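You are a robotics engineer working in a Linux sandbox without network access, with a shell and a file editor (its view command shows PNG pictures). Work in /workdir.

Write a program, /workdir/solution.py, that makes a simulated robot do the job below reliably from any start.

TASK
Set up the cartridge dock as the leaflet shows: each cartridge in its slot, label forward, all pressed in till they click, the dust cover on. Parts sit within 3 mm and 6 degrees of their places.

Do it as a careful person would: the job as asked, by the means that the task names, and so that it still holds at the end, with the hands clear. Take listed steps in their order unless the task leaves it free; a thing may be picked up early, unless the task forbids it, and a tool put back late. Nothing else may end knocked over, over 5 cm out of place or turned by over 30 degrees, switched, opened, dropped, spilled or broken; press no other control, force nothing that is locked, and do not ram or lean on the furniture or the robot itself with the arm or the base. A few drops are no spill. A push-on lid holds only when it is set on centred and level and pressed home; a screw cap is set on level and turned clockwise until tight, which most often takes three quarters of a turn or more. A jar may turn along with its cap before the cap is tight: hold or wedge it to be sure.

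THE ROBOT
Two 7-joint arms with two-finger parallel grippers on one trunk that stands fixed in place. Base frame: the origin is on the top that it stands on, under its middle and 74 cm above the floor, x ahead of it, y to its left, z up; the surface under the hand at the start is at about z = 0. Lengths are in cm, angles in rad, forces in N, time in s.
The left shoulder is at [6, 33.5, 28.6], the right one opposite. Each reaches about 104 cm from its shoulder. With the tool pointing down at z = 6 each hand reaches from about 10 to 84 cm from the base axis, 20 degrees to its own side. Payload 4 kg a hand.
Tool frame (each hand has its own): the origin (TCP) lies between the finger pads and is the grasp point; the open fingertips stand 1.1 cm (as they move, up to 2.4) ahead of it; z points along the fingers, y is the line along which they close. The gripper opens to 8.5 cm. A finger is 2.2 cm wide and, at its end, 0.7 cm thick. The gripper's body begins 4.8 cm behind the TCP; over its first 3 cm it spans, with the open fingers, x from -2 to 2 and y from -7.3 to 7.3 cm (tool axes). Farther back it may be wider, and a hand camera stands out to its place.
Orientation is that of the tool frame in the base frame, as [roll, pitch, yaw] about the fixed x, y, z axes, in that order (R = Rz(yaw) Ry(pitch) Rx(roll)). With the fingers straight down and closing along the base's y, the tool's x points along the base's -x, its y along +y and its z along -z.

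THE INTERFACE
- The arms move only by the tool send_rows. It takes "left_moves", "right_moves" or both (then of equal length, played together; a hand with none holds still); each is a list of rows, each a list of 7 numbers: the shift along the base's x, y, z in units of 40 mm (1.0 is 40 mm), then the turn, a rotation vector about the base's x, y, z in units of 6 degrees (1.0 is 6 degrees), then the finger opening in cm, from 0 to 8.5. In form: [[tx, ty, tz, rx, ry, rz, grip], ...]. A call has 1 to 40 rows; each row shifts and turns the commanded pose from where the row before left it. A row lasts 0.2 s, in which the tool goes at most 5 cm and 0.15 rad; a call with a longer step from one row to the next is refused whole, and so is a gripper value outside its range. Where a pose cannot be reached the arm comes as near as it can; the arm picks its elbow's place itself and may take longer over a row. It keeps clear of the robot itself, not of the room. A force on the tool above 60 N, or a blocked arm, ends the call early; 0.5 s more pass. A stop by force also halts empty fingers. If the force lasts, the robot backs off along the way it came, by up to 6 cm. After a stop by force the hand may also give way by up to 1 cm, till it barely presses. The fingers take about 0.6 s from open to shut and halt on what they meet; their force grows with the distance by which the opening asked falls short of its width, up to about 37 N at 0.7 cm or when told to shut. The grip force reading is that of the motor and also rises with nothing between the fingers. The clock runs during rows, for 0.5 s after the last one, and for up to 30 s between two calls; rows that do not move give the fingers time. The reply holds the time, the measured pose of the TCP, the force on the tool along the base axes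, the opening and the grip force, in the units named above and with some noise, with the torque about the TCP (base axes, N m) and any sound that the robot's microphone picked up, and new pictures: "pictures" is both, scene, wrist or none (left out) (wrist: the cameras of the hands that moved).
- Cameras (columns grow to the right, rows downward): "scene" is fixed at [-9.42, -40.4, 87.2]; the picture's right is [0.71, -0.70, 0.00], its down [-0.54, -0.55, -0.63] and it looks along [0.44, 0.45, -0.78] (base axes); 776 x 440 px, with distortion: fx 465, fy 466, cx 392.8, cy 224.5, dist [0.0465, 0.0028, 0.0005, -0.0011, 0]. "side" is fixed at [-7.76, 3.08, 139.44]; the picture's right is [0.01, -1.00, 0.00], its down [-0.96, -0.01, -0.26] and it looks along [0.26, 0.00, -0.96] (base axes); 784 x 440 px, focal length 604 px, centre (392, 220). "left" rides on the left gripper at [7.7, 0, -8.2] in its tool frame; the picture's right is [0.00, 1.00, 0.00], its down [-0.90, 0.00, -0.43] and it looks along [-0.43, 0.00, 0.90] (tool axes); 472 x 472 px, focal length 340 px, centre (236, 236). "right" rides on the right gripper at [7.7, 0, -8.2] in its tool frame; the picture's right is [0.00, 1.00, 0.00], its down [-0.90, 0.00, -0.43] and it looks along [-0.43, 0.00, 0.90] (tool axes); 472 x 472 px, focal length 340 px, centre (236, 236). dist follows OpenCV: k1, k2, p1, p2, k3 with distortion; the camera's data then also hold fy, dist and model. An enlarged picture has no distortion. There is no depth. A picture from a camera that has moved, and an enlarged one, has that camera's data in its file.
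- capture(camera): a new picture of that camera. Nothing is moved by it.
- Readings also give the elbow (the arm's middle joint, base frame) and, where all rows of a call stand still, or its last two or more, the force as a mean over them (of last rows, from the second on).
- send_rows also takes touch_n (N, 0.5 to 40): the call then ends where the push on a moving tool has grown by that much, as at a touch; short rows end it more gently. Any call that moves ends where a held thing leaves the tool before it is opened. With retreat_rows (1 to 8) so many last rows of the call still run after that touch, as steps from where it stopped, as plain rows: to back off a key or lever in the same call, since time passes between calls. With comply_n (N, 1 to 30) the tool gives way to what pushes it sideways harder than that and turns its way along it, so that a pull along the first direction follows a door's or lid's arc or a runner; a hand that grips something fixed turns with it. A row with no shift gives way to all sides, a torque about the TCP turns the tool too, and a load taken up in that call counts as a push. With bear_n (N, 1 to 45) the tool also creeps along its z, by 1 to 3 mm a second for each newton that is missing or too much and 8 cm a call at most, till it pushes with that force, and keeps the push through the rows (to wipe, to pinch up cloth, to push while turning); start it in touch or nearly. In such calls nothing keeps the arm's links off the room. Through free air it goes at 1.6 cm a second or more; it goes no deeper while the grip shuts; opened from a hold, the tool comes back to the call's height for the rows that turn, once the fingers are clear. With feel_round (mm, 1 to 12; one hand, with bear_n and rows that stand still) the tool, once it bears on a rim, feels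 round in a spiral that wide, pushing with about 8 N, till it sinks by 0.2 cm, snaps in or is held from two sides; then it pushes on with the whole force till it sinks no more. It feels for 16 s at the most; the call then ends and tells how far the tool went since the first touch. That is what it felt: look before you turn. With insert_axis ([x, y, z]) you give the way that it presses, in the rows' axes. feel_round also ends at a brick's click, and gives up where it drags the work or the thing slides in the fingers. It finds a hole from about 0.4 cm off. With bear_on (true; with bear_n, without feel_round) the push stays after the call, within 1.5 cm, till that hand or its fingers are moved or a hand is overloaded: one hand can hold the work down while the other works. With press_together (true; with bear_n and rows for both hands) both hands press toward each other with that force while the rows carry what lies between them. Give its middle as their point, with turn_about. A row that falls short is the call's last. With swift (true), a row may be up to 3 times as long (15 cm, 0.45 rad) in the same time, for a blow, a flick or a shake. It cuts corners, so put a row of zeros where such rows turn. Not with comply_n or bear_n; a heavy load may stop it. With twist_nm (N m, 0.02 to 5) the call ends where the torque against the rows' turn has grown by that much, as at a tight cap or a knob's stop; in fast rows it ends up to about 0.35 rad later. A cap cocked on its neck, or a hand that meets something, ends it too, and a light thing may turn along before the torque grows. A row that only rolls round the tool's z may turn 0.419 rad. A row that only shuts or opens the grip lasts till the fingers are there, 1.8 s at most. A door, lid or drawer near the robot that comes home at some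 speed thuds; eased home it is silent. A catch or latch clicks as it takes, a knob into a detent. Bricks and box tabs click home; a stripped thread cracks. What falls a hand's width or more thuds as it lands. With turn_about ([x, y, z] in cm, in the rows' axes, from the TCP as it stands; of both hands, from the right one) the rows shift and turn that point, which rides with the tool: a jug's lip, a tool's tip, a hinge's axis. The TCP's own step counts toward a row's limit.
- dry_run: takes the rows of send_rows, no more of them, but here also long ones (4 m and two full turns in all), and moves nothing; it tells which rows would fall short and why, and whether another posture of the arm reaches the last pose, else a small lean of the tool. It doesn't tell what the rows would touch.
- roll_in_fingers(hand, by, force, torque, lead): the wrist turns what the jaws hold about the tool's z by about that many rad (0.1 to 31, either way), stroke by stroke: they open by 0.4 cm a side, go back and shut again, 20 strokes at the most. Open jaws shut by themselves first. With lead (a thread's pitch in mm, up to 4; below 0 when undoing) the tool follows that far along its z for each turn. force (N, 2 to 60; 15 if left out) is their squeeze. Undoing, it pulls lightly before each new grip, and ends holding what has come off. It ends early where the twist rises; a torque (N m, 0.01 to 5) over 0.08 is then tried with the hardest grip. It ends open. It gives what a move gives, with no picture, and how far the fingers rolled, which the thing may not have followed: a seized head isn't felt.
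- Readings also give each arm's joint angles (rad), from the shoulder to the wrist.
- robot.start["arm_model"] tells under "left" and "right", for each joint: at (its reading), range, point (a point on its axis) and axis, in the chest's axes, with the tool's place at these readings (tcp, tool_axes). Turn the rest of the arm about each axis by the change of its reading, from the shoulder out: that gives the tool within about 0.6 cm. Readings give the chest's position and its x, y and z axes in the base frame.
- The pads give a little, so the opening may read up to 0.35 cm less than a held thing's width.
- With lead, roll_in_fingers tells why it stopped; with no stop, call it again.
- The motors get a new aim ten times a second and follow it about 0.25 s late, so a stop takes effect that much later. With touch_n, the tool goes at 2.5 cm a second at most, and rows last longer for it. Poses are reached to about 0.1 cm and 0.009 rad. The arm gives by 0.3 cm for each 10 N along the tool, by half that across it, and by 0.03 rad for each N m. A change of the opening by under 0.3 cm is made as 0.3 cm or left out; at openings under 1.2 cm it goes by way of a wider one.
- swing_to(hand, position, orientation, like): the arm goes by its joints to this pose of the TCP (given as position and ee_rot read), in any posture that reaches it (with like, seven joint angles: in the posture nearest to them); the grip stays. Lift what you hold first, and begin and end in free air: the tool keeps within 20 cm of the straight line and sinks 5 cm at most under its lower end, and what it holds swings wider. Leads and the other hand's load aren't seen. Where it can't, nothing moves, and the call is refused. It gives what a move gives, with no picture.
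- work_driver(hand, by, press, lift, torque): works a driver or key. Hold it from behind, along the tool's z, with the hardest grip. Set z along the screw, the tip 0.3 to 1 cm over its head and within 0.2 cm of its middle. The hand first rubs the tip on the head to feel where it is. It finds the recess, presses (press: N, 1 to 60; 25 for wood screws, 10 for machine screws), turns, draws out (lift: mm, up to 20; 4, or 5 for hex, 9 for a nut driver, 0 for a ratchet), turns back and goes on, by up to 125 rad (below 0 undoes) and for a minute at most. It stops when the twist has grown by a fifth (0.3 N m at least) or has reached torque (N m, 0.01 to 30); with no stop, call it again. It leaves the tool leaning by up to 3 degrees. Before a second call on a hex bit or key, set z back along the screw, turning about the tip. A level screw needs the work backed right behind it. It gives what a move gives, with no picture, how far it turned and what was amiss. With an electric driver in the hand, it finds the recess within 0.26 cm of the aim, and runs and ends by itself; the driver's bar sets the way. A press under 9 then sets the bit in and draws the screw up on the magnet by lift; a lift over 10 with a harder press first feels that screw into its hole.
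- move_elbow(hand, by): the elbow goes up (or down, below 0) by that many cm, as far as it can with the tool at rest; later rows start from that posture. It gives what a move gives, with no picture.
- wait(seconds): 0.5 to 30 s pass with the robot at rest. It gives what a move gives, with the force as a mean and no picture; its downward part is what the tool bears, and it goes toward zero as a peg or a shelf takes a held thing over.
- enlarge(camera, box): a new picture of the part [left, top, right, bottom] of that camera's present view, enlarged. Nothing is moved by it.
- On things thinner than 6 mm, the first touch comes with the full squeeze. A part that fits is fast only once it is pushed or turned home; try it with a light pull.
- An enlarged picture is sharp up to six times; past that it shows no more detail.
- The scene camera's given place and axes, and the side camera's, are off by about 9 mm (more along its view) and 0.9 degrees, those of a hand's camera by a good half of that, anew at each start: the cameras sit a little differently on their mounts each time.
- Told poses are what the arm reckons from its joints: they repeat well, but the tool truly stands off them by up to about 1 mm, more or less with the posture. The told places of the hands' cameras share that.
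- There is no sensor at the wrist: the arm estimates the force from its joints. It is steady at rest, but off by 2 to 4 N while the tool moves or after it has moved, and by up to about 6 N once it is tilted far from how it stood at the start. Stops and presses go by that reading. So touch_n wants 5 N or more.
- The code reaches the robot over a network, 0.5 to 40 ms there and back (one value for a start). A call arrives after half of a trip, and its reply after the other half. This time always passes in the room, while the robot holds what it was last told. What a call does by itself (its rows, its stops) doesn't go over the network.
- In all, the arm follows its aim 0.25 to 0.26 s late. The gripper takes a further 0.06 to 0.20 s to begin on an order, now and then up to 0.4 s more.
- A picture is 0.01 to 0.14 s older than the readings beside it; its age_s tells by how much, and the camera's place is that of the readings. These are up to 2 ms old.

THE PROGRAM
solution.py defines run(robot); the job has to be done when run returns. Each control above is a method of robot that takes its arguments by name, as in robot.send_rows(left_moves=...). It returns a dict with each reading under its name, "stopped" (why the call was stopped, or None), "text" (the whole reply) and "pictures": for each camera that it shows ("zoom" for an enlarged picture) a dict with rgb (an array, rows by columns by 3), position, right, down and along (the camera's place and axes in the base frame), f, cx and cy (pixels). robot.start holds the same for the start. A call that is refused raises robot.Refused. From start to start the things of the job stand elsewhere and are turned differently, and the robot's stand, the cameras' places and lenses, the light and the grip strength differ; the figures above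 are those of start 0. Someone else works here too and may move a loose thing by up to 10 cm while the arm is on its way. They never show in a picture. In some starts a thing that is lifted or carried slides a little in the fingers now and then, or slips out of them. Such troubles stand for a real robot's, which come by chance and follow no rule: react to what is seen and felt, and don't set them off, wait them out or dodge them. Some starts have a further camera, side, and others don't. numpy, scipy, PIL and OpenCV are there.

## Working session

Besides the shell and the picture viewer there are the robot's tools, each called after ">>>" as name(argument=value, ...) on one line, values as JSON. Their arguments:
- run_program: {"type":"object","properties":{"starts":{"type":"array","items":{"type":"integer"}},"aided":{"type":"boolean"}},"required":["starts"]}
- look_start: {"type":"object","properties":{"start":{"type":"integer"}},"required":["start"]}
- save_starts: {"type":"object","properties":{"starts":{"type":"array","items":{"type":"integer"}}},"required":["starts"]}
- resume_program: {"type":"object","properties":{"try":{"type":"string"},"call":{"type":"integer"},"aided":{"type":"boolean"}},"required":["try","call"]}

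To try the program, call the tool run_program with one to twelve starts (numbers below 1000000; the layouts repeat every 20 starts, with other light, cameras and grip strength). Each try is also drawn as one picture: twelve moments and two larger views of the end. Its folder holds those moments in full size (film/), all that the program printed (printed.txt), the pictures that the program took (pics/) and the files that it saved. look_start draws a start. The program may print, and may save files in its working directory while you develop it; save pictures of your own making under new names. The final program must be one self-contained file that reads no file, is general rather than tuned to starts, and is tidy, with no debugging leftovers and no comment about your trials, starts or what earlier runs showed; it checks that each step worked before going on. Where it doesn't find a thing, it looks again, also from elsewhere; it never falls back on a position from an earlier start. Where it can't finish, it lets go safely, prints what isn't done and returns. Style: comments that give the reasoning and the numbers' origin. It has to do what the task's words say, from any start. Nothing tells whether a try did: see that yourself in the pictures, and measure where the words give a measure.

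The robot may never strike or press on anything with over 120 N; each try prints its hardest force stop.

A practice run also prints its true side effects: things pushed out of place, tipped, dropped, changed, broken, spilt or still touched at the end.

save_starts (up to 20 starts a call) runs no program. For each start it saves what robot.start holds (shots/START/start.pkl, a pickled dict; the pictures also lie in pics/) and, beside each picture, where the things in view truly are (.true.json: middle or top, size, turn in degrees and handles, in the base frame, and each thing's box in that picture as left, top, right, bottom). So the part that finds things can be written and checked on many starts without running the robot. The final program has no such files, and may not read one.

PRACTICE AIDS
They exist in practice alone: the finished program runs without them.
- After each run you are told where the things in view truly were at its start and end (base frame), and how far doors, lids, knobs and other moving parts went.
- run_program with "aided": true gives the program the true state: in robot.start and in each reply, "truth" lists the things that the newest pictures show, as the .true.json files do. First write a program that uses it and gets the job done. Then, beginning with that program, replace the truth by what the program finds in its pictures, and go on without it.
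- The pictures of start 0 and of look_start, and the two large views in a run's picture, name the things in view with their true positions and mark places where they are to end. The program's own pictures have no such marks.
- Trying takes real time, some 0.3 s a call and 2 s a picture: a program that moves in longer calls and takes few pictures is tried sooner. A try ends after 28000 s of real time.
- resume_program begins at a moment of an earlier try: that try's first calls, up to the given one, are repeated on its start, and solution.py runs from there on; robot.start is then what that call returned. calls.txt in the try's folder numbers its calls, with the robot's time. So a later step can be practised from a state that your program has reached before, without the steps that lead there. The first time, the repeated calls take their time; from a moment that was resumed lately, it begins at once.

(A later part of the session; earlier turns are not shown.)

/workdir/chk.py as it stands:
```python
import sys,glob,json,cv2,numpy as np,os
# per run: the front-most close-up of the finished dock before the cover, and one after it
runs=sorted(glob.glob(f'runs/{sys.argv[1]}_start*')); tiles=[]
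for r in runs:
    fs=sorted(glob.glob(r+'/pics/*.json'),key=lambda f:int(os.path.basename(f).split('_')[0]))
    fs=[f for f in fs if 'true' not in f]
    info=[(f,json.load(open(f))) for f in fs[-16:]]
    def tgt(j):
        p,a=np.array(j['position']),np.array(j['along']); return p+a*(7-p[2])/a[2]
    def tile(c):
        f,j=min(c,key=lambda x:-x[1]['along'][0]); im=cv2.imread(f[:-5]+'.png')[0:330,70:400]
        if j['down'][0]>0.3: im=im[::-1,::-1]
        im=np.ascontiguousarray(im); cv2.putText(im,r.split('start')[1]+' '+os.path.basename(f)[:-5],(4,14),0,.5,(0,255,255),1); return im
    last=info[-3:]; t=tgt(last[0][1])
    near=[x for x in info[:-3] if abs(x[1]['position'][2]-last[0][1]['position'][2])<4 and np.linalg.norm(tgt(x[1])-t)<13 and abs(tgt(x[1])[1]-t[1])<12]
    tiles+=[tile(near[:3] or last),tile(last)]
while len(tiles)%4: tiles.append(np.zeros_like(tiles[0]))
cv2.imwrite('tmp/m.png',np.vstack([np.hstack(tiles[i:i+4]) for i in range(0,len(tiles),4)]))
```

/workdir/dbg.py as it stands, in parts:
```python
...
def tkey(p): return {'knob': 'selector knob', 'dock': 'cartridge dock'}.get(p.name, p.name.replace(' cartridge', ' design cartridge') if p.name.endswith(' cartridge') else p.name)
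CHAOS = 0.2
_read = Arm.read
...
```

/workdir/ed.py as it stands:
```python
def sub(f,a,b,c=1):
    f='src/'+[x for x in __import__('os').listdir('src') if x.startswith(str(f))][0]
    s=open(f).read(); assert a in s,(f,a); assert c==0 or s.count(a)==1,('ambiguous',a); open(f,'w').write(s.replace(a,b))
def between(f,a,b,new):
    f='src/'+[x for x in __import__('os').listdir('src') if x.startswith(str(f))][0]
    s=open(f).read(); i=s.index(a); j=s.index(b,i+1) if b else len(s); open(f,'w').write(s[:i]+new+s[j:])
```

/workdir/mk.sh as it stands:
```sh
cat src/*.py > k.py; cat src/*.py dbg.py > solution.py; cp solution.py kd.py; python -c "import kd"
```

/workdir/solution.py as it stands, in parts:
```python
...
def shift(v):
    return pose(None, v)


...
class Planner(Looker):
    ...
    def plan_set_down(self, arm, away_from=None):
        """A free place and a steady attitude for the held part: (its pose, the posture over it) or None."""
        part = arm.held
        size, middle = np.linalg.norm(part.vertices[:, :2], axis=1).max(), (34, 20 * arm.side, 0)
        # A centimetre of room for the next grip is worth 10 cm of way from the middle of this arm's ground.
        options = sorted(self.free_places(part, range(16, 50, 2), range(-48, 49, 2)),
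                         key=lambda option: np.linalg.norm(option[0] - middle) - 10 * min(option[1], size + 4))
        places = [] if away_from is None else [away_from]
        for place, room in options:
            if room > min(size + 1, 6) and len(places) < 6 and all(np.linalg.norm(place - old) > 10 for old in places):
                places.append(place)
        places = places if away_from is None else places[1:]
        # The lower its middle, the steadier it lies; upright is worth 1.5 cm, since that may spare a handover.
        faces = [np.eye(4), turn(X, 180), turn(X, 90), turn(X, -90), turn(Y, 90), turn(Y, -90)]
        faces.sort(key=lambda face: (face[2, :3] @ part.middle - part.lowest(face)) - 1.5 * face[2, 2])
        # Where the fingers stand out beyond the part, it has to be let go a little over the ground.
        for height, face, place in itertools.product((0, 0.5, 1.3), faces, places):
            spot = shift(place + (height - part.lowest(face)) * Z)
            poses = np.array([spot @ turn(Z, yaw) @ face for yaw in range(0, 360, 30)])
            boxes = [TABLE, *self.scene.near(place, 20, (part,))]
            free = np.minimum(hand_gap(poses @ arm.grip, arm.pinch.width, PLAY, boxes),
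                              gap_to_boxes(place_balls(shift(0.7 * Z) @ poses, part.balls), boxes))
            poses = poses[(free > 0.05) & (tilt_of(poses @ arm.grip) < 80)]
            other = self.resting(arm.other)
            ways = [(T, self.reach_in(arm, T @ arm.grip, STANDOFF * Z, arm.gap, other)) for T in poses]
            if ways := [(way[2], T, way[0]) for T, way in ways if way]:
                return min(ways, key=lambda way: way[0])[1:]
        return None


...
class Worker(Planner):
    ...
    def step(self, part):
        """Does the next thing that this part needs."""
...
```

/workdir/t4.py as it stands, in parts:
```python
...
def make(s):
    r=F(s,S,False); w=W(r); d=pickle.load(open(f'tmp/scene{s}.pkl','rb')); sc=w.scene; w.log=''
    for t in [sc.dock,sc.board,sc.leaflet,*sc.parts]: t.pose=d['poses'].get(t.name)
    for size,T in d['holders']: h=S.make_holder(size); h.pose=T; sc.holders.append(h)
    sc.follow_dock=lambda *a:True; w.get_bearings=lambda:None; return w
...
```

```bash
cd /workdir && cat runs/028_start{201,223,245,312,335,359}/log.txt | grep "^Setback" | grep -vE "slipped|shifted|no place" | sort | uniq -c; grep -B7 -A6 -m1 "not found" runs/028_start245/log.txt | grep -v "^Setback" | cut -c1-150; echo; n=$(grep -n -m1 "locate knob" runs/028_start312/log.txt | cut -d: -f1); tail -n +$n runs/028_start312/log.txt | grep -E "CHAOS|locate ->|SETBACK in (take|press|locate|fetch)|nudge|set_down|hand_over" | cut -c1-150 | head -24
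```

```text
      1 Setback: the dust cover did not go home.
      4 Setback: the knob did not go home.
      1 Setback: the purple cartridge is not where it was.
      1 Setback: the red cartridge was not found.
      1 Setback: the yellow cartridge did not go home.
 427  762.4 c  58  hand_over right
 432  769.1 c  58    CHAOS drop red cartridge [31.4 -5.7 14. ]
 433  771.0 c  58    !! None heard: thud [-3.0, -0.0, 1.0] 6.16 proud 7.60
 433  771.0 c  58    SETBACK in hand_over the red cartridge slipped out of the right hand none
 433  771.0 c  58  recover
 434  775.9 c  58  locate red cartridge
 512  906.1 c  65    SETBACK in locate the red cartridge was not found none
 512  906.1 c  65  recover
 513  907.9 c  65  locate red cartridge
 513  907.9 c  65    survey
 554  969.2 c  72  locate -> true [27.4, -8.8, 2.4] t103 err [-0.1, -0.08, 0.03] t-0.6 y-0.5
 555  975.0 c  73  take left red cartridge w4.2 play1.2 tilt3 area0.72

 904 1469.1 c 109  locate -> true [19.8, -24.6, 1.8] t0 err [0.05, 0.09, 0.02] t0.3 y0.0
 939 1536.4 c 126  locate -> true [19.9, -24.5, 1.8] t0 err [-0.01, 0.04, 0.02] t1.0 y0.0
 957 1578.9 c 143    CHAOS drop knob [32.  -8.2 12.9]
 979 1614.6 c 146  locate -> true [31.9, -8.3, 5.2] t0 err [0.08, 0.08, -0.03] t0.2 y0.0
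 992 1632.5 c 148    CHAOS drop knob [32.4 -7.7 13.2]
1013 1664.0 c 150  locate -> true [26.5, -11.3, 2.3] t90 err [0.04, 0.11, -0.01] t0.3 y0.0
1025 1706.8 c 180  hand_over right
1051 1774.6 c 181      SETBACK in press the knob did not go home true [33.1, -6.3, 6.4] t179 err [0.22, 0.05, -0.22] t-178.6 y0.0
1063 1806.3 c 181      SETBACK in press the knob did not go home true [33.5, -5.8, 6.4] t175 err [0.19, 0.08, -0.3] t-174.6 y0.0
1065 1809.3 c 181  set_down left
1085 1843.9 c 182  locate -> true [27.9, 41.9, 0.9] t180 err [-0.02, 0.01, 0.02] t-0.6 y0.0
1097 1888.5 c 222  hand_over left
1123 1930.8 c 223  set_down right
1140 1954.5 c 224  locate -> true [37.9, -20.0, 1.8] t0 err [0.01, 0.03, -0.02] t0.6 y0.0
1184 2021.4 c 228  locate -> true [39.4, 31.9, 4.3] t0 err [0.02, 0.05, -0.0] t0.4 y-0.3
```

```bash
cd /workdir && cat > e10.py <<'EOF'
from ed import *
sub(80,'itertools.product((0, 0.5, 1.3), faces, places)','itertools.product((0, 0.5, 1.3, 2.5), faces, places)')
EOF
PYTHONPATH=. python e10.py; sed -i 's/^CHAOS = 0.2/CHAOS = 0/' dbg.py; sh mk.sh; cat > d34.py <<'EOF'
from t4 import *
w=make(9); p=w.scene.parts[1]; w.step(p); a=p.arm; g=a.grip
for d in (0,1,2,2.5):
    a.grip=g@S.shift((0,0,d)); print(d,w.plan_set_down(a) is not None)
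EOF
export OMP_NUM_THREADS=1 OPENBLAS_NUM_THREADS=1; timeout 400 python d34.py; cat src/*.py > solution.py; grep -nE '^.{121,}' solution.py; grep -nE "open\(|pickle|truth|CHAOS|taken_at|clicked\(" solution.py; sed -n '/def pick(self/,/def nudge/p;/def press(self/,/def check_dock/p' solution.py
```

```text
0 True
1 True
2 True
2.5 True
    def pick(self, part, plan):
        _, arm, pinch, play, grip = plan
        self.rest(arm.other)
        self.take(arm, part, pinch, play, grip)
        part.trust = 2 if part.shows_to else 1      # a grip that can be measured anew gets a second try
        arm.way_out = shift(STANDOFF * Z) @ arm.tool
        for goal in part.goals if part.clicks else ():
            # What already stands in its place is pressed again, not pulled: it may be latched after all.
            off = np.linalg.solve(self.scene.dock.pose @ goal, part.pose)
            if np.linalg.norm(off[:2, 3]) < 0.5 and off[2, 3] < part.travel + 0.3 and apart(off, np.eye(4))[1] < 12:
                return self.press(arm, goal)
        if self.rows(arm, shift(2.5 * Z) @ arm.tool, step=0.5, touch_n=2 * TOUCH)["stopped"]:
            self.let_go(arm)
            raise Setback(f"the {part.name} did not come up")
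        part.snaps = self.snaps
        self.line(arm, arm.way_out, step=1.5)
        arm.way_out = None

    def nudge(self, part, plan):
    def press(self, arm, goal):
        """Presses the part home, and lets go only if it went home."""
        part, before = arm.held, self.snaps

        def proud():
            return (part.pose - self.scene.dock.pose @ goal)[2, 3]

        def sink(beyond_home, step, force):
            self.rows(arm, shift(-(proud() + beyond_home) * Z) @ arm.tool, step=step, touch_n=force)

        self.scene.calibration.doubt_dock(0.1)
        sink(0.4, 0.2, TOUCH)
        # Only what stops at the mouth feels round for it; a part that is in already would drag the dock about.
        if proud() > max(part.travel - 0.4, part.travel / 2):
            self.rows(arm, still=2, bear_n=PRESS, feel_round=min(4 + 2 * part.misses, 8), insert_axis=[0, 0, -1])
        # The arm gives by 0.75 cm under the press, and the part may have slid in the fingers.
        if proud() < part.travel - 0.15 and self.snaps == before:
            sink(1.3, 0.15, PRESS if part.clicks else 2 * TOUCH)
        # Without a click, a part is home only if it is down and has either no latch or has clicked before.
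        if self.snaps == before and (proud() > 0.25 or (part.clicks and self.snaps == part.snaps)):
            part.misses += 1
            raise Setback(f"the {part.name} did not go home")
        part.seat = goal
        self.let_go(arm)
        self.scene.move_dock(self.scene.dock.pose)

    def check_dock(self):
```

>>> run_program(starts=[5310,5311,5312,5313,5314,5315,5316,5317,5318,5319])

```text
start 5310: the program ran to its end; ended at 996 s after 588 calls; force stops 0; side effects: none; picture: runs/029_start5310/film.png
truly, at the start (base frame, cm): dust cover middle [41.0, 30.5, 4.3], turned -90.0 degrees; purple design cartridge middle [14.0, -4.6, 1.2], turned 13.0 degrees; yellow design cartridge middle [30.6, -17.4, 1.7], turned 105.0 degrees; green design cartridge middle [29.3, 35.9, 1.7], turned -10.0 degrees; red design cartridge middle [15.6, -9.9, 1.5], turned -76.0 degrees; blue design cartridge middle [15.2, 33.7, 1.4], turned 28.0 degrees; orange design cartridge middle [22.6, 4.3, 1.7], turned 89.0 degrees; link stick middle [22.0, 8.0, 3.2], turned -90.0 degrees; selector knob middle [14.1, -28.6, 0.9], turned 159.0 degrees; dock leaflet middle [59.5, 8.0, 13.3], turned -90.0 degrees; cartridge dock middle [36.0, 8.0, 3.2], turned -90.0 degrees; blue project board middle [32.5, 8.0, 1.0], turned -90.0 degrees
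truly, at the end (base frame, cm): dust cover middle [36.1, 10.3, 7.7], turned -90.0 degrees; purple design cartridge middle [38.3, 15.8, 5.7], turned -90.0 degrees; yellow design cartridge middle [38.3, 10.5, 5.8], turned -90.0 degrees; green design cartridge middle [38.3, 5.0, 5.7], turned -90.0 degrees; red design cartridge middle [33.7, 15.8, 5.7], turned -90.0 degrees; blue design cartridge middle [33.7, 10.4, 5.7], turned -90.0 degrees; orange design cartridge middle [33.7, 5.0, 5.7], turned -90.0 degrees; link stick middle [39.0, -1.4, 5.2], turned -90.0 degrees; selector knob middle [33.2, -1.4, 5.3], turned 175.0 degrees
The dock is set up.

start 5311: the program ran to its end; ended at 1014 s after 602 calls; force stops 0; side effects: none; picture: runs/029_start5311/film.png
truly, at the start (base frame, cm): dust cover middle [41.0, 30.5, 4.3], turned -90.0 degrees; purple design cartridge middle [17.9, 27.9, 1.7], turned -168.0 degrees; yellow design cartridge middle [28.1, -7.3, 1.7], turned -103.0 degrees; green design cartridge middle [31.4, 37.1, 1.7], turned 138.0 degrees; red design cartridge middle [15.5, -1.3, 1.5], turned -144.0 degrees; blue design cartridge middle [16.3, 5.8, 1.7], turned 86.0 degrees; orange design cartridge middle [20.3, -13.7, 1.7], turned -104.0 degrees; link stick middle [22.0, 8.0, 3.2], turned -90.0 degrees; selector knob middle [19.4, -20.7, 1.8], turned 25.0 degrees; dock leaflet middle [60.0, 20.5, 13.3], turned -90.0 degrees; cartridge dock middle [36.0, 8.0, 3.2], turned -90.0 degrees; blue project board middle [32.5, 8.0, 1.0], turned -90.0 degrees
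truly, at the end (base frame, cm): dust cover middle [35.8, 10.3, 7.7], turned -90.0 degrees; purple design cartridge middle [38.2, 15.8, 5.7], turned -90.0 degrees; yellow design cartridge middle [38.2, 10.4, 5.7], turned -90.0 degrees; green design cartridge middle [38.2, 5.0, 5.7], turned -89.0 degrees; red design cartridge middle [33.6, 15.8, 5.7], turned -90.0 degrees; blue design cartridge middle [33.6, 10.4, 5.7], turned -90.0 degrees; orange design cartridge middle [33.6, 5.0, 5.7], turned -90.0 degrees; link stick middle [39.0, -1.4, 5.2], turned -90.0 degrees; selector knob middle [33.2, -1.4, 5.3], turned 79.0 degrees
Setback: the red cartridge is not where it was.
The dock is set up.

start 5312: the program ran to its end; ended at 1160 s after 664 calls; force stops 0; side effects: none; picture: runs/029_start5312/film.png
truly, at the start (base frame, cm): dust cover middle [39.4, 31.9, 4.3], turned -88.0 degrees; purple design cartridge middle [23.0, 26.1, 1.7], turned 58.0 degrees; yellow design cartridge middle [30.9, -23.8, 1.7], turned -58.0 degrees; green design cartridge middle [30.0, 18.6, 1.7], turned 90.0 degrees; red design cartridge middle [26.7, -6.4, 1.7], turned -84.0 degrees; blue design cartridge middle [12.7, 23.9, 0.8], turned -87.0 degrees; orange design cartridge middle [15.4, -8.4, 1.4], turned 164.0 degrees; link stick middle [22.0, 3.0, 3.2], turned -90.0 degrees; selector knob middle [19.8, -24.6, 1.8], turned -132.0 degrees; cartridge dock middle [36.0, 3.0, 3.2], turned -90.0 degrees; dock leaflet middle [59.5, 3.0, 13.3], turned -90.0 degrees; blue project board middle [32.5, 3.0, 1.0], turned -90.0 degrees
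truly, at the end (base frame, cm): dust cover middle [36.0, 5.5, 7.7], turned -90.0 degrees; purple design cartridge middle [38.3, 10.8, 5.7], turned -90.0 degrees; yellow design cartridge middle [38.3, 5.4, 5.7], turned -90.0 degrees; green design cartridge middle [38.3, 0.0, 5.7], turned -90.0 degrees; red design cartridge middle [33.7, 10.8, 5.7], turned -90.0 degrees; blue design cartridge middle [33.7, 5.4, 5.7], turned -90.0 degrees; orange design cartridge middle [33.7, 0.0, 5.7], turned -91.0 degrees; link stick middle [39.0, -6.4, 5.2], turned -90.0 degrees; selector knob middle [33.2, -6.4, 5.3], turned -107.0 degrees
Setback: the purple cartridge is not where it was.
Setback: the dust cover is not in its place.
Setback: the left hand met something 1.7 cm before its goal.
The dock is set up.

start 5313: the program ran to its end; ended at 1096 s after 637 calls; force stops 0; side effects: none; picture: runs/029_start5313/film.png
truly, at the start (base frame, cm): dust cover middle [41.0, 25.5, 4.3], turned -90.0 degrees; purple design cartridge middle [13.8, -1.9, 1.1], turned 101.0 degrees; yellow design cartridge middle [27.6, -6.4, 1.7], turned -5.0 degrees; green design cartridge middle [31.2, 28.8, 1.7], turned -177.0 degrees; red design cartridge middle [25.2, 28.5, 1.7], turned 166.0 degrees; blue design cartridge middle [19.4, 0.2, 1.7], turned 35.0 degrees; orange design cartridge middle [25.0, -25.2, 1.7], turned -114.0 degrees; link stick middle [22.0, 3.0, 3.2], turned -90.0 degrees; selector knob middle [22.9, -33.5, 0.9], turned 68.0 degrees; dock leaflet middle [60.1, 4.7, 13.3], turned -91.0 degrees; cartridge dock middle [36.0, 3.0, 3.2], turned -90.0 degrees; blue project board middle [32.5, 3.0, 1.0], turned -90.0 degrees
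truly, at the end (base frame, cm): dust cover middle [36.0, 5.3, 7.7], turned -90.0 degrees; purple design cartridge middle [38.3, 10.8, 5.7], turned -90.0 degrees; yellow design cartridge middle [38.3, 5.4, 5.7], turned -89.0 degrees; green design cartridge middle [38.3, 0.0, 5.7], turned -90.0 degrees; red design cartridge middle [33.7, 10.9, 5.8], turned -90.0 degrees; blue design cartridge middle [33.7, 5.4, 5.7], turned -90.0 degrees; orange design cartridge middle [33.7, 0.0, 5.7], turned -90.0 degrees; link stick middle [39.0, -6.4, 5.2], turned -90.0 degrees; selector knob middle [33.2, -6.4, 5.3], turned 90.0 degrees
The dock is set up.

start 5314: the program ran to its end; ended at 1187 s after 675 calls; force stops 0; side effects: none; picture: runs/029_start5314/film.png
truly, at the start (base frame, cm): dust cover middle [41.0, 30.5, 4.3], turned -90.0 degrees; purple design cartridge middle [16.8, 22.2, 1.7], turned -118.0 degrees; yellow design cartridge middle [34.5, -16.3, 1.7], turned -109.0 degrees; green design cartridge middle [28.3, 35.4, 1.7], turned 44.0 degrees; red design cartridge middle [21.8, 21.0, 3.7], turned 137.0 degrees; blue design cartridge middle [16.2, 10.1, 1.7], turned -122.0 degrees; orange design cartridge middle [24.0, -5.9, 3.7], turned -170.0 degrees; link stick middle [22.0, 8.0, 3.2], turned -90.0 degrees; selector knob middle [15.4, -29.4, 0.9], turned -111.0 degrees; dock leaflet middle [60.1, 5.3, 13.3], turned -90.0 degrees; cartridge dock middle [36.0, 8.0, 3.2], turned -90.0 degrees; blue project board middle [32.5, 8.0, 1.0], turned -90.0 degrees
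truly, at the end (base frame, cm): dust cover middle [35.9, 10.3, 7.7], turned -90.0 degrees; purple design cartridge middle [38.3, 15.8, 5.7], turned -90.0 degrees; yellow design cartridge middle [38.3, 10.4, 5.7], turned -90.0 degrees; green design cartridge middle [38.3, 5.0, 5.7], turned -90.0 degrees; red design cartridge middle [33.7, 15.8, 5.7], turned -90.0 degrees; blue design cartridge middle [33.7, 10.4, 5.7], turned -90.0 degrees; orange design cartridge middle [33.7, 5.0, 5.7], turned -90.0 degrees; link stick middle [39.0, -1.4, 5.2], turned -90.0 degrees; selector knob middle [33.2, -1.4, 5.3], turned -95.0 degrees
Setback: the blue cartridge is not where it was.
Setback: the dust cover did not go home.
Setback: the dust cover is not in its place.
The dock is set up.

start 5315: the program ran to its end; ended at 1020 s after 592 calls; force stops 0; side effects: none; picture: runs/029_start5315/film.png
truly, at the start (base frame, cm): dust cover middle [41.0, 25.5, 4.3], turned -90.0 degrees; purple design cartridge middle [17.5, -11.8, 1.7], turned 153.0 degrees; yellow design cartridge middle [31.0, -13.7, 3.7], turned 169.0 degrees; green design cartridge middle [31.2, 27.5, 1.7], turned -122.0 degrees; red design cartridge middle [16.8, 15.1, 1.7], turned 179.0 degrees; blue design cartridge middle [19.9, 25.7, 1.7], turned -46.0 degrees; orange design cartridge middle [25.4, -31.0, 1.4], turned -162.0 degrees; link stick middle [22.0, 3.0, 3.2], turned -90.0 degrees; selector knob middle [23.0, -24.5, 1.8], turned -90.0 degrees; dock leaflet middle [59.5, 3.0, 13.3], turned -90.0 degrees; cartridge dock middle [36.0, 3.0, 3.2], turned -90.0 degrees; blue project board middle [32.5, 3.0, 1.0], turned -90.0 degrees
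truly, at the end (base frame, cm): dust cover middle [35.9, 5.5, 7.7], turned -90.0 degrees; purple design cartridge middle [38.3, 10.8, 5.7], turned -90.0 degrees; yellow design cartridge middle [38.3, 5.4, 5.7], turned -90.0 degrees; green design cartridge middle [38.3, 0.0, 5.7], turned -90.0 degrees; red design cartridge middle [33.7, 10.8, 5.7], turned -90.0 degrees; blue design cartridge middle [33.7, 5.4, 5.7], turned -90.0 degrees; orange design cartridge middle [33.7, 0.0, 5.7], turned -90.0 degrees; link stick middle [39.0, -6.4, 5.2], turned -90.0 degrees; selector knob middle [33.2, -6.4, 5.3], turned -73.0 degrees
Setback: the orange cartridge is not where it was.
The dock is set up.

start 5316: the program ran to its end; ended at 1373 s after 784 calls; force stops 0; side effects: none; picture: runs/029_start5316/film.png
truly, at the start (base frame, cm): dust cover middle [41.4, 23.3, 4.3], turned -93.0 degrees; purple design cartridge middle [14.0, 16.5, 1.3], turned 149.0 degrees; yellow design cartridge middle [34.3, -31.3, 1.7], turned -126.0 degrees; green design cartridge middle [30.5, 28.1, 1.7], turned 105.0 degrees; red design cartridge middle [18.3, 13.3, 1.7], turned 3.0 degrees; blue design cartridge middle [15.3, 22.0, 1.5], turned -140.0 degrees; orange design cartridge middle [14.5, -21.7, 1.3], turned -65.0 degrees; link stick middle [22.0, -2.0, 3.2], turned -90.0 degrees; selector knob middle [21.6, -31.9, 1.8], turned -176.0 degrees; dock leaflet middle [59.5, -2.0, 13.3], turned -90.0 degrees; cartridge dock middle [36.0, -2.0, 3.2], turned -90.0 degrees; blue project board middle [32.5, -2.0, 1.0], turned -90.0 degrees
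truly, at the end (base frame, cm): dust cover middle [36.0, 0.5, 7.7], turned -90.0 degrees; purple design cartridge middle [38.3, 5.8, 5.7], turned -90.0 degrees; yellow design cartridge middle [38.3, 0.4, 5.7], turned -90.0 degrees; green design cartridge middle [38.3, -5.0, 5.7], turned -90.0 degrees; red design cartridge middle [33.7, 5.8, 5.7], turned -90.0 degrees; blue design cartridge middle [33.7, 0.4, 5.7], turned -90.0 degrees; orange design cartridge middle [33.7, -5.0, 5.7], turned -90.0 degrees; link stick middle [39.0, -11.4, 5.2], turned -90.0 degrees; selector knob middle [33.2, -11.4, 5.3], turned -165.0 degrees
Setback: the yellow cartridge is not where it was.
Setback: the blue cartridge slipped out of the left hand.
Setback: the right hand met something 46.6 cm before its goal.
The dock is set up.

start 5317: the program ran to its end; ended at 992 s after 567 calls; force stops 0; side effects: none; picture: runs/029_start5317/film.png
truly, at the start (base frame, cm): dust cover middle [39.9, 32.2, 4.3], turned 86.0 degrees; purple design cartridge middle [25.6, 4.2, 1.7], turned 108.0 degrees; yellow design cartridge middle [30.3, -19.2, 1.7], turned -70.0 degrees; green design cartridge middle [27.7, 24.2, 1.7], turned -121.0 degrees; red design cartridge middle [17.4, 20.8, 1.7], turned -35.0 degrees; blue design cartridge middle [25.5, 36.7, 1.7], turned 37.0 degrees; orange design cartridge middle [25.3, -5.2, 1.7], turned 168.0 degrees; link stick middle [22.0, 8.0, 3.2], turned -90.0 degrees; selector knob middle [15.5, -24.1, 1.4], turned 112.0 degrees; dock leaflet middle [59.5, 8.0, 13.3], turned -90.0 degrees; cartridge dock middle [36.0, 8.0, 3.2], turned -90.0 degrees; blue project board middle [32.5, 8.0, 1.0], turned -90.0 degrees
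truly, at the end (base frame, cm): dust cover middle [36.1, 10.5, 7.7], turned 90.0 degrees; purple design cartridge middle [38.4, 15.8, 5.7], turned -90.0 degrees; yellow design cartridge middle [38.4, 10.4, 5.7], turned -90.0 degrees; green design cartridge middle [38.3, 5.0, 5.7], turned -90.0 degrees; red design cartridge middle [33.8, 15.9, 5.7], turned -90.0 degrees; blue design cartridge middle [33.8, 10.5, 5.7], turned -91.0 degrees; orange design cartridge middle [33.7, 5.1, 5.7], turned -90.0 degrees; link stick middle [39.0, -1.4, 5.2], turned -90.0 degrees; selector knob middle [33.2, -1.3, 5.3], turned 177.0 degrees
The dock is set up.

start 5318: the program ran to its end; ended at 932 s after 563 calls; force stops 0; side effects: none; picture: runs/029_start5318/film.png
truly, at the start (base frame, cm): dust cover middle [41.0, 30.5, 4.3], turned -90.0 degrees; purple design cartridge middle [14.4, -7.2, 1.2], turned -72.0 degrees; yellow design cartridge middle [35.8, -18.6, 1.7], turned -93.0 degrees; green design cartridge middle [26.9, 32.5, 1.7], turned 23.0 degrees; red design cartridge middle [19.3, 3.5, 1.7], turned -81.0 degrees; blue design cartridge middle [19.3, 33.3, 1.7], turned 77.0 degrees; orange design cartridge middle [24.8, -5.9, 1.7], turned -99.0 degrees; link stick middle [22.0, 8.0, 3.2], turned -90.0 degrees; selector knob middle [17.1, -23.0, 1.8], turned 89.0 degrees; dock leaflet middle [59.7, 10.4, 13.3], turned -90.0 degrees; cartridge dock middle [36.0, 8.0, 3.2], turned -90.0 degrees; blue project board middle [32.5, 8.0, 1.0], turned -90.0 degrees
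truly, at the end (base frame, cm): dust cover middle [35.9, 10.3, 7.7], turned -90.0 degrees; purple design cartridge middle [38.3, 15.8, 5.7], turned -90.0 degrees; yellow design cartridge middle [38.3, 10.4, 5.7], turned -90.0 degrees; green design cartridge middle [38.3, 5.0, 5.7], turned -90.0 degrees; red design cartridge middle [33.7, 15.8, 5.7], turned -90.0 degrees; blue design cartridge middle [33.7, 10.4, 5.7], turned -90.0 degrees; orange design cartridge middle [33.7, 5.0, 5.7], turned -90.0 degrees; link stick middle [39.0, -1.4, 5.2], turned -90.0 degrees; selector knob middle [33.2, -1.4, 5.3], turned 124.0 degrees
The dock is set up.

start 5319: the program ran to its end; ended at 1095 s after 628 calls; force stops 0; side effects: none; picture: runs/029_start5319/film.png
truly, at the start (base frame, cm): dust cover middle [46.4, 39.2, 4.1], turned -93.0 degrees; purple design cartridge middle [17.5, -16.0, 1.7], turned -119.0 degrees; yellow design cartridge middle [33.1, -20.8, 1.7], turned -124.0 degrees; green design cartridge middle [30.8, 34.8, 1.7], turned -6.0 degrees; red design cartridge middle [18.0, 21.5, 1.7], turned 129.0 degrees; blue design cartridge middle [14.9, 27.4, 1.3], turned -178.0 degrees; orange design cartridge middle [19.9, 14.6, 3.7], turned -58.0 degrees; link stick middle [22.0, 8.0, 3.2], turned -90.0 degrees; selector knob middle [15.5, -25.1, 1.4], turned 34.0 degrees; cartridge dock middle [36.0, 8.0, 3.2], turned -90.0 degrees; dock leaflet middle [59.5, 8.0, 13.3], turned -90.0 degrees; blue project board middle [32.5, 8.0, 1.0], turned -90.0 degrees
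truly, at the end (base frame, cm): dust cover middle [36.1, 10.4, 7.7], turned -90.0 degrees; purple design cartridge middle [38.3, 15.8, 5.7], turned -90.0 degrees; yellow design cartridge middle [38.3, 10.4, 5.7], turned -90.0 degrees; green design cartridge middle [38.3, 5.0, 5.7], turned -90.0 degrees; red design cartridge middle [33.7, 15.8, 5.7], turned -90.0 degrees; blue design cartridge middle [33.7, 10.4, 5.7], turned -90.0 degrees; orange design cartridge middle [33.7, 5.0, 5.7], turned -90.0 degrees; link stick middle [39.0, -1.4, 5.2], turned -90.0 degrees; selector knob middle [33.2, -1.4, 5.3], turned 86.0 degrees
Setback: the yellow cartridge is not where it was.
The dock is set up.
```

```bash
cd /workdir; export OMP_NUM_THREADS=1 OPENBLAS_NUM_THREADS=1; cat src/*.py | diff - solution.py && echo same; wc solution.py src/*; python chk.py 029; ls runs | tail -12
```

```text
same
  2134  14908 116576 solution.py
    24    202   1123 src/00_head.py
    70    255   1897 src/10_geom.py
    80    597   4456 src/20_kin.py
    86    665   4402 src/30_body.py
   298   1965  15803 src/40_arms.py
   185   1549  10951 src/45_things.py
   138   1012   8182 src/50_views.py
   200   1493  11373 src/55_fit.py
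   310   2207  17567 src/60_scene.py
   226   1518  12393 src/70_looks.py
   240   1993  15552 src/80_plans.py
   277   1452  12877 src/90_work.py
  4268  29816 233152 total
028_start335
028_start359
029_start5310
029_start5311
029_start5312
029_start5313
029_start5314
029_start5315
029_start5316
029_start5317
029_start5318
029_start5319
```

```bash
cd /workdir; for s in 5312 5314 5316; do echo == $s; cat runs/029_start$s/printed.txt; done; ls runs/029_start5316 runs/029_start5316/film; wc -l runs/029_start5316/calls.txt
```

```text
== 5312
Setback: the purple cartridge is not where it was.
Setback: the dust cover is not in its place.
Setback: the left hand met something 1.7 cm before its goal.
The dock is set up.
== 5314
Setback: the blue cartridge is not where it was.
Setback: the dust cover did not go home.
Setback: the dust cover is not in its place.
The dock is set up.
== 5316
Setback: the yellow cartridge is not where it was.
Setback: the blue cartridge slipped out of the left hand.
Setback: the right hand met something 46.6 cm before its goal.
The dock is set up.
runs/029_start5316:
calls.txt
film
film.png
pics
printed.txt
solution.py

runs/029_start5316/film:
00_0s.png
01_40s.png
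02_99s.png
03_158s.png
04_232s.png
05_333s.png
06_462s.png
07_636s.png
08_878s.png
09_1028s.png
10_1220s.png
11_1373s.png
780 runs/029_start5316/calls.txt
```

View /workdir/tmp/m.png

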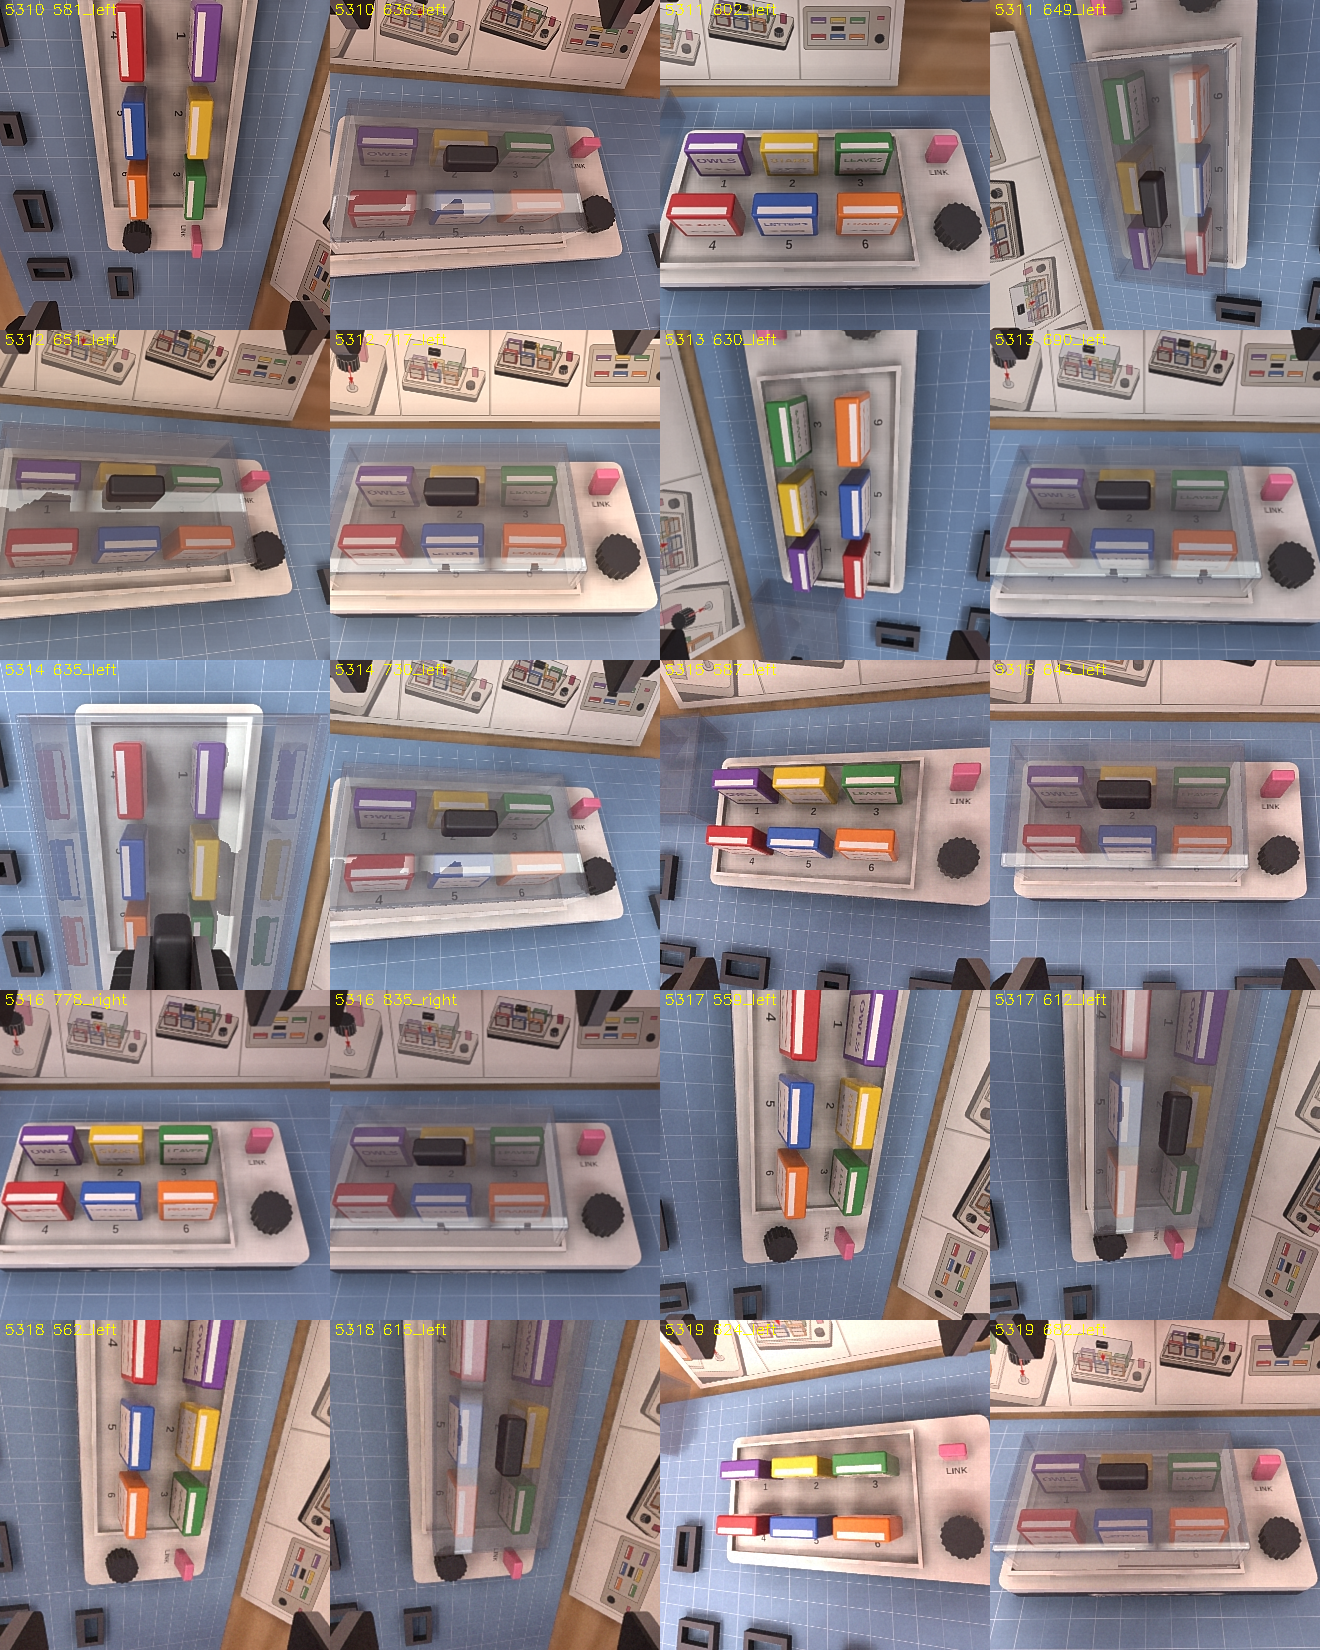

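```bash
cd /workdir; head -30 runs/029_start5316/calls.txt | cut -c1-260; grep -n -i -E "stop|block|swing" runs/029_start5316/calls.txt | cut -c1-260 | head -60
```

```text
1 3.7 s swing_to
2 7.5 s swing_to
3 8.5 s wait
4 8.5 s capture
5 12.0 s swing_to
6 13.0 s wait
7 13.0 s capture
8 15.2 s swing_to
9 16.2 s wait
10 16.3 s capture
11 18.8 s swing_to
12 19.9 s wait
13 19.9 s capture
14 22.8 s swing_to
15 25.5 s swing_to
16 26.6 s wait
17 26.6 s capture
18 28.9 s swing_to
19 29.9 s wait
20 30.0 s capture
21 33.1 s swing_to
22 34.1 s wait
23 34.1 s capture
24 36.7 s swing_to
25 37.8 s wait
26 37.8 s capture
27 40.4 s swing_to
28 41.4 s wait
29 41.4 s capture
30 45.4 s swing_to
1:1 3.7 s swing_to
2:2 7.5 s swing_to
5:5 12.0 s swing_to
8:8 15.2 s swing_to
11:11 18.8 s swing_to
14:14 22.8 s swing_to
15:15 25.5 s swing_to
18:18 28.9 s swing_to
21:21 33.1 s swing_to
24:24 36.7 s swing_to
27:27 40.4 s swing_to
30:30 45.4 s swing_to
31:31 49.4 s swing_to
34:34 53.2 s swing_to
37:37 57.8 s swing_to
38:38 61.2 s swing_to
41:41 65.3 s swing_to
44:44 70.4 s swing_to
45:45 74.3 s swing_to
48:48 99.2 s swing_to
51:51 103.0 s swing_to
54:54 109.7 s swing_to
57:57 122.4 s swing_to
60:60 126.5 s swing_to
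63:63 130.9 s swing_to
64:64 133.6 s swing_to
65:65 137.4 s swing_to
66:66 140.2 s swing_to
69:69 149.8 s swing_to
70:70 154.1 s swing_to
71:71 158.1 s swing_to
83:83 172.1 s swing_to
84:84 173.4 s swing_to
85:85 174.7 s swing_to
86:86 176.1 s swing_to
87:87 177.5 s swing_to
88:88 178.8 s swing_to
93:93 190.9 s swing_to
94:94 194.0 s swing_to
97:97 197.9 s swing_to
100:100 202.4 s swing_to
101:101 205.7 s swing_to
104:104 218.9 s swing_to
105:105 222.7 s swing_to
106:106 225.2 s swing_to
107:107 227.7 s swing_to
119:119 242.6 s swing_to
120:120 245.0 s swing_to
121:121 247.7 s swing_to
122:122 249.7 s swing_to
123:123 251.2 s swing_to
124:124 255.5 s swing_to
125:125 257.0 s swing_to
137:137 273.2 s swing_to
138:138 274.7 s swing_to
139:139 276.1 s swing_to
140:140 277.6 s swing_to
141:141 279.0 s swing_to
142:142 283.4 s swing_to
146:146 294.3 s swing_to
```

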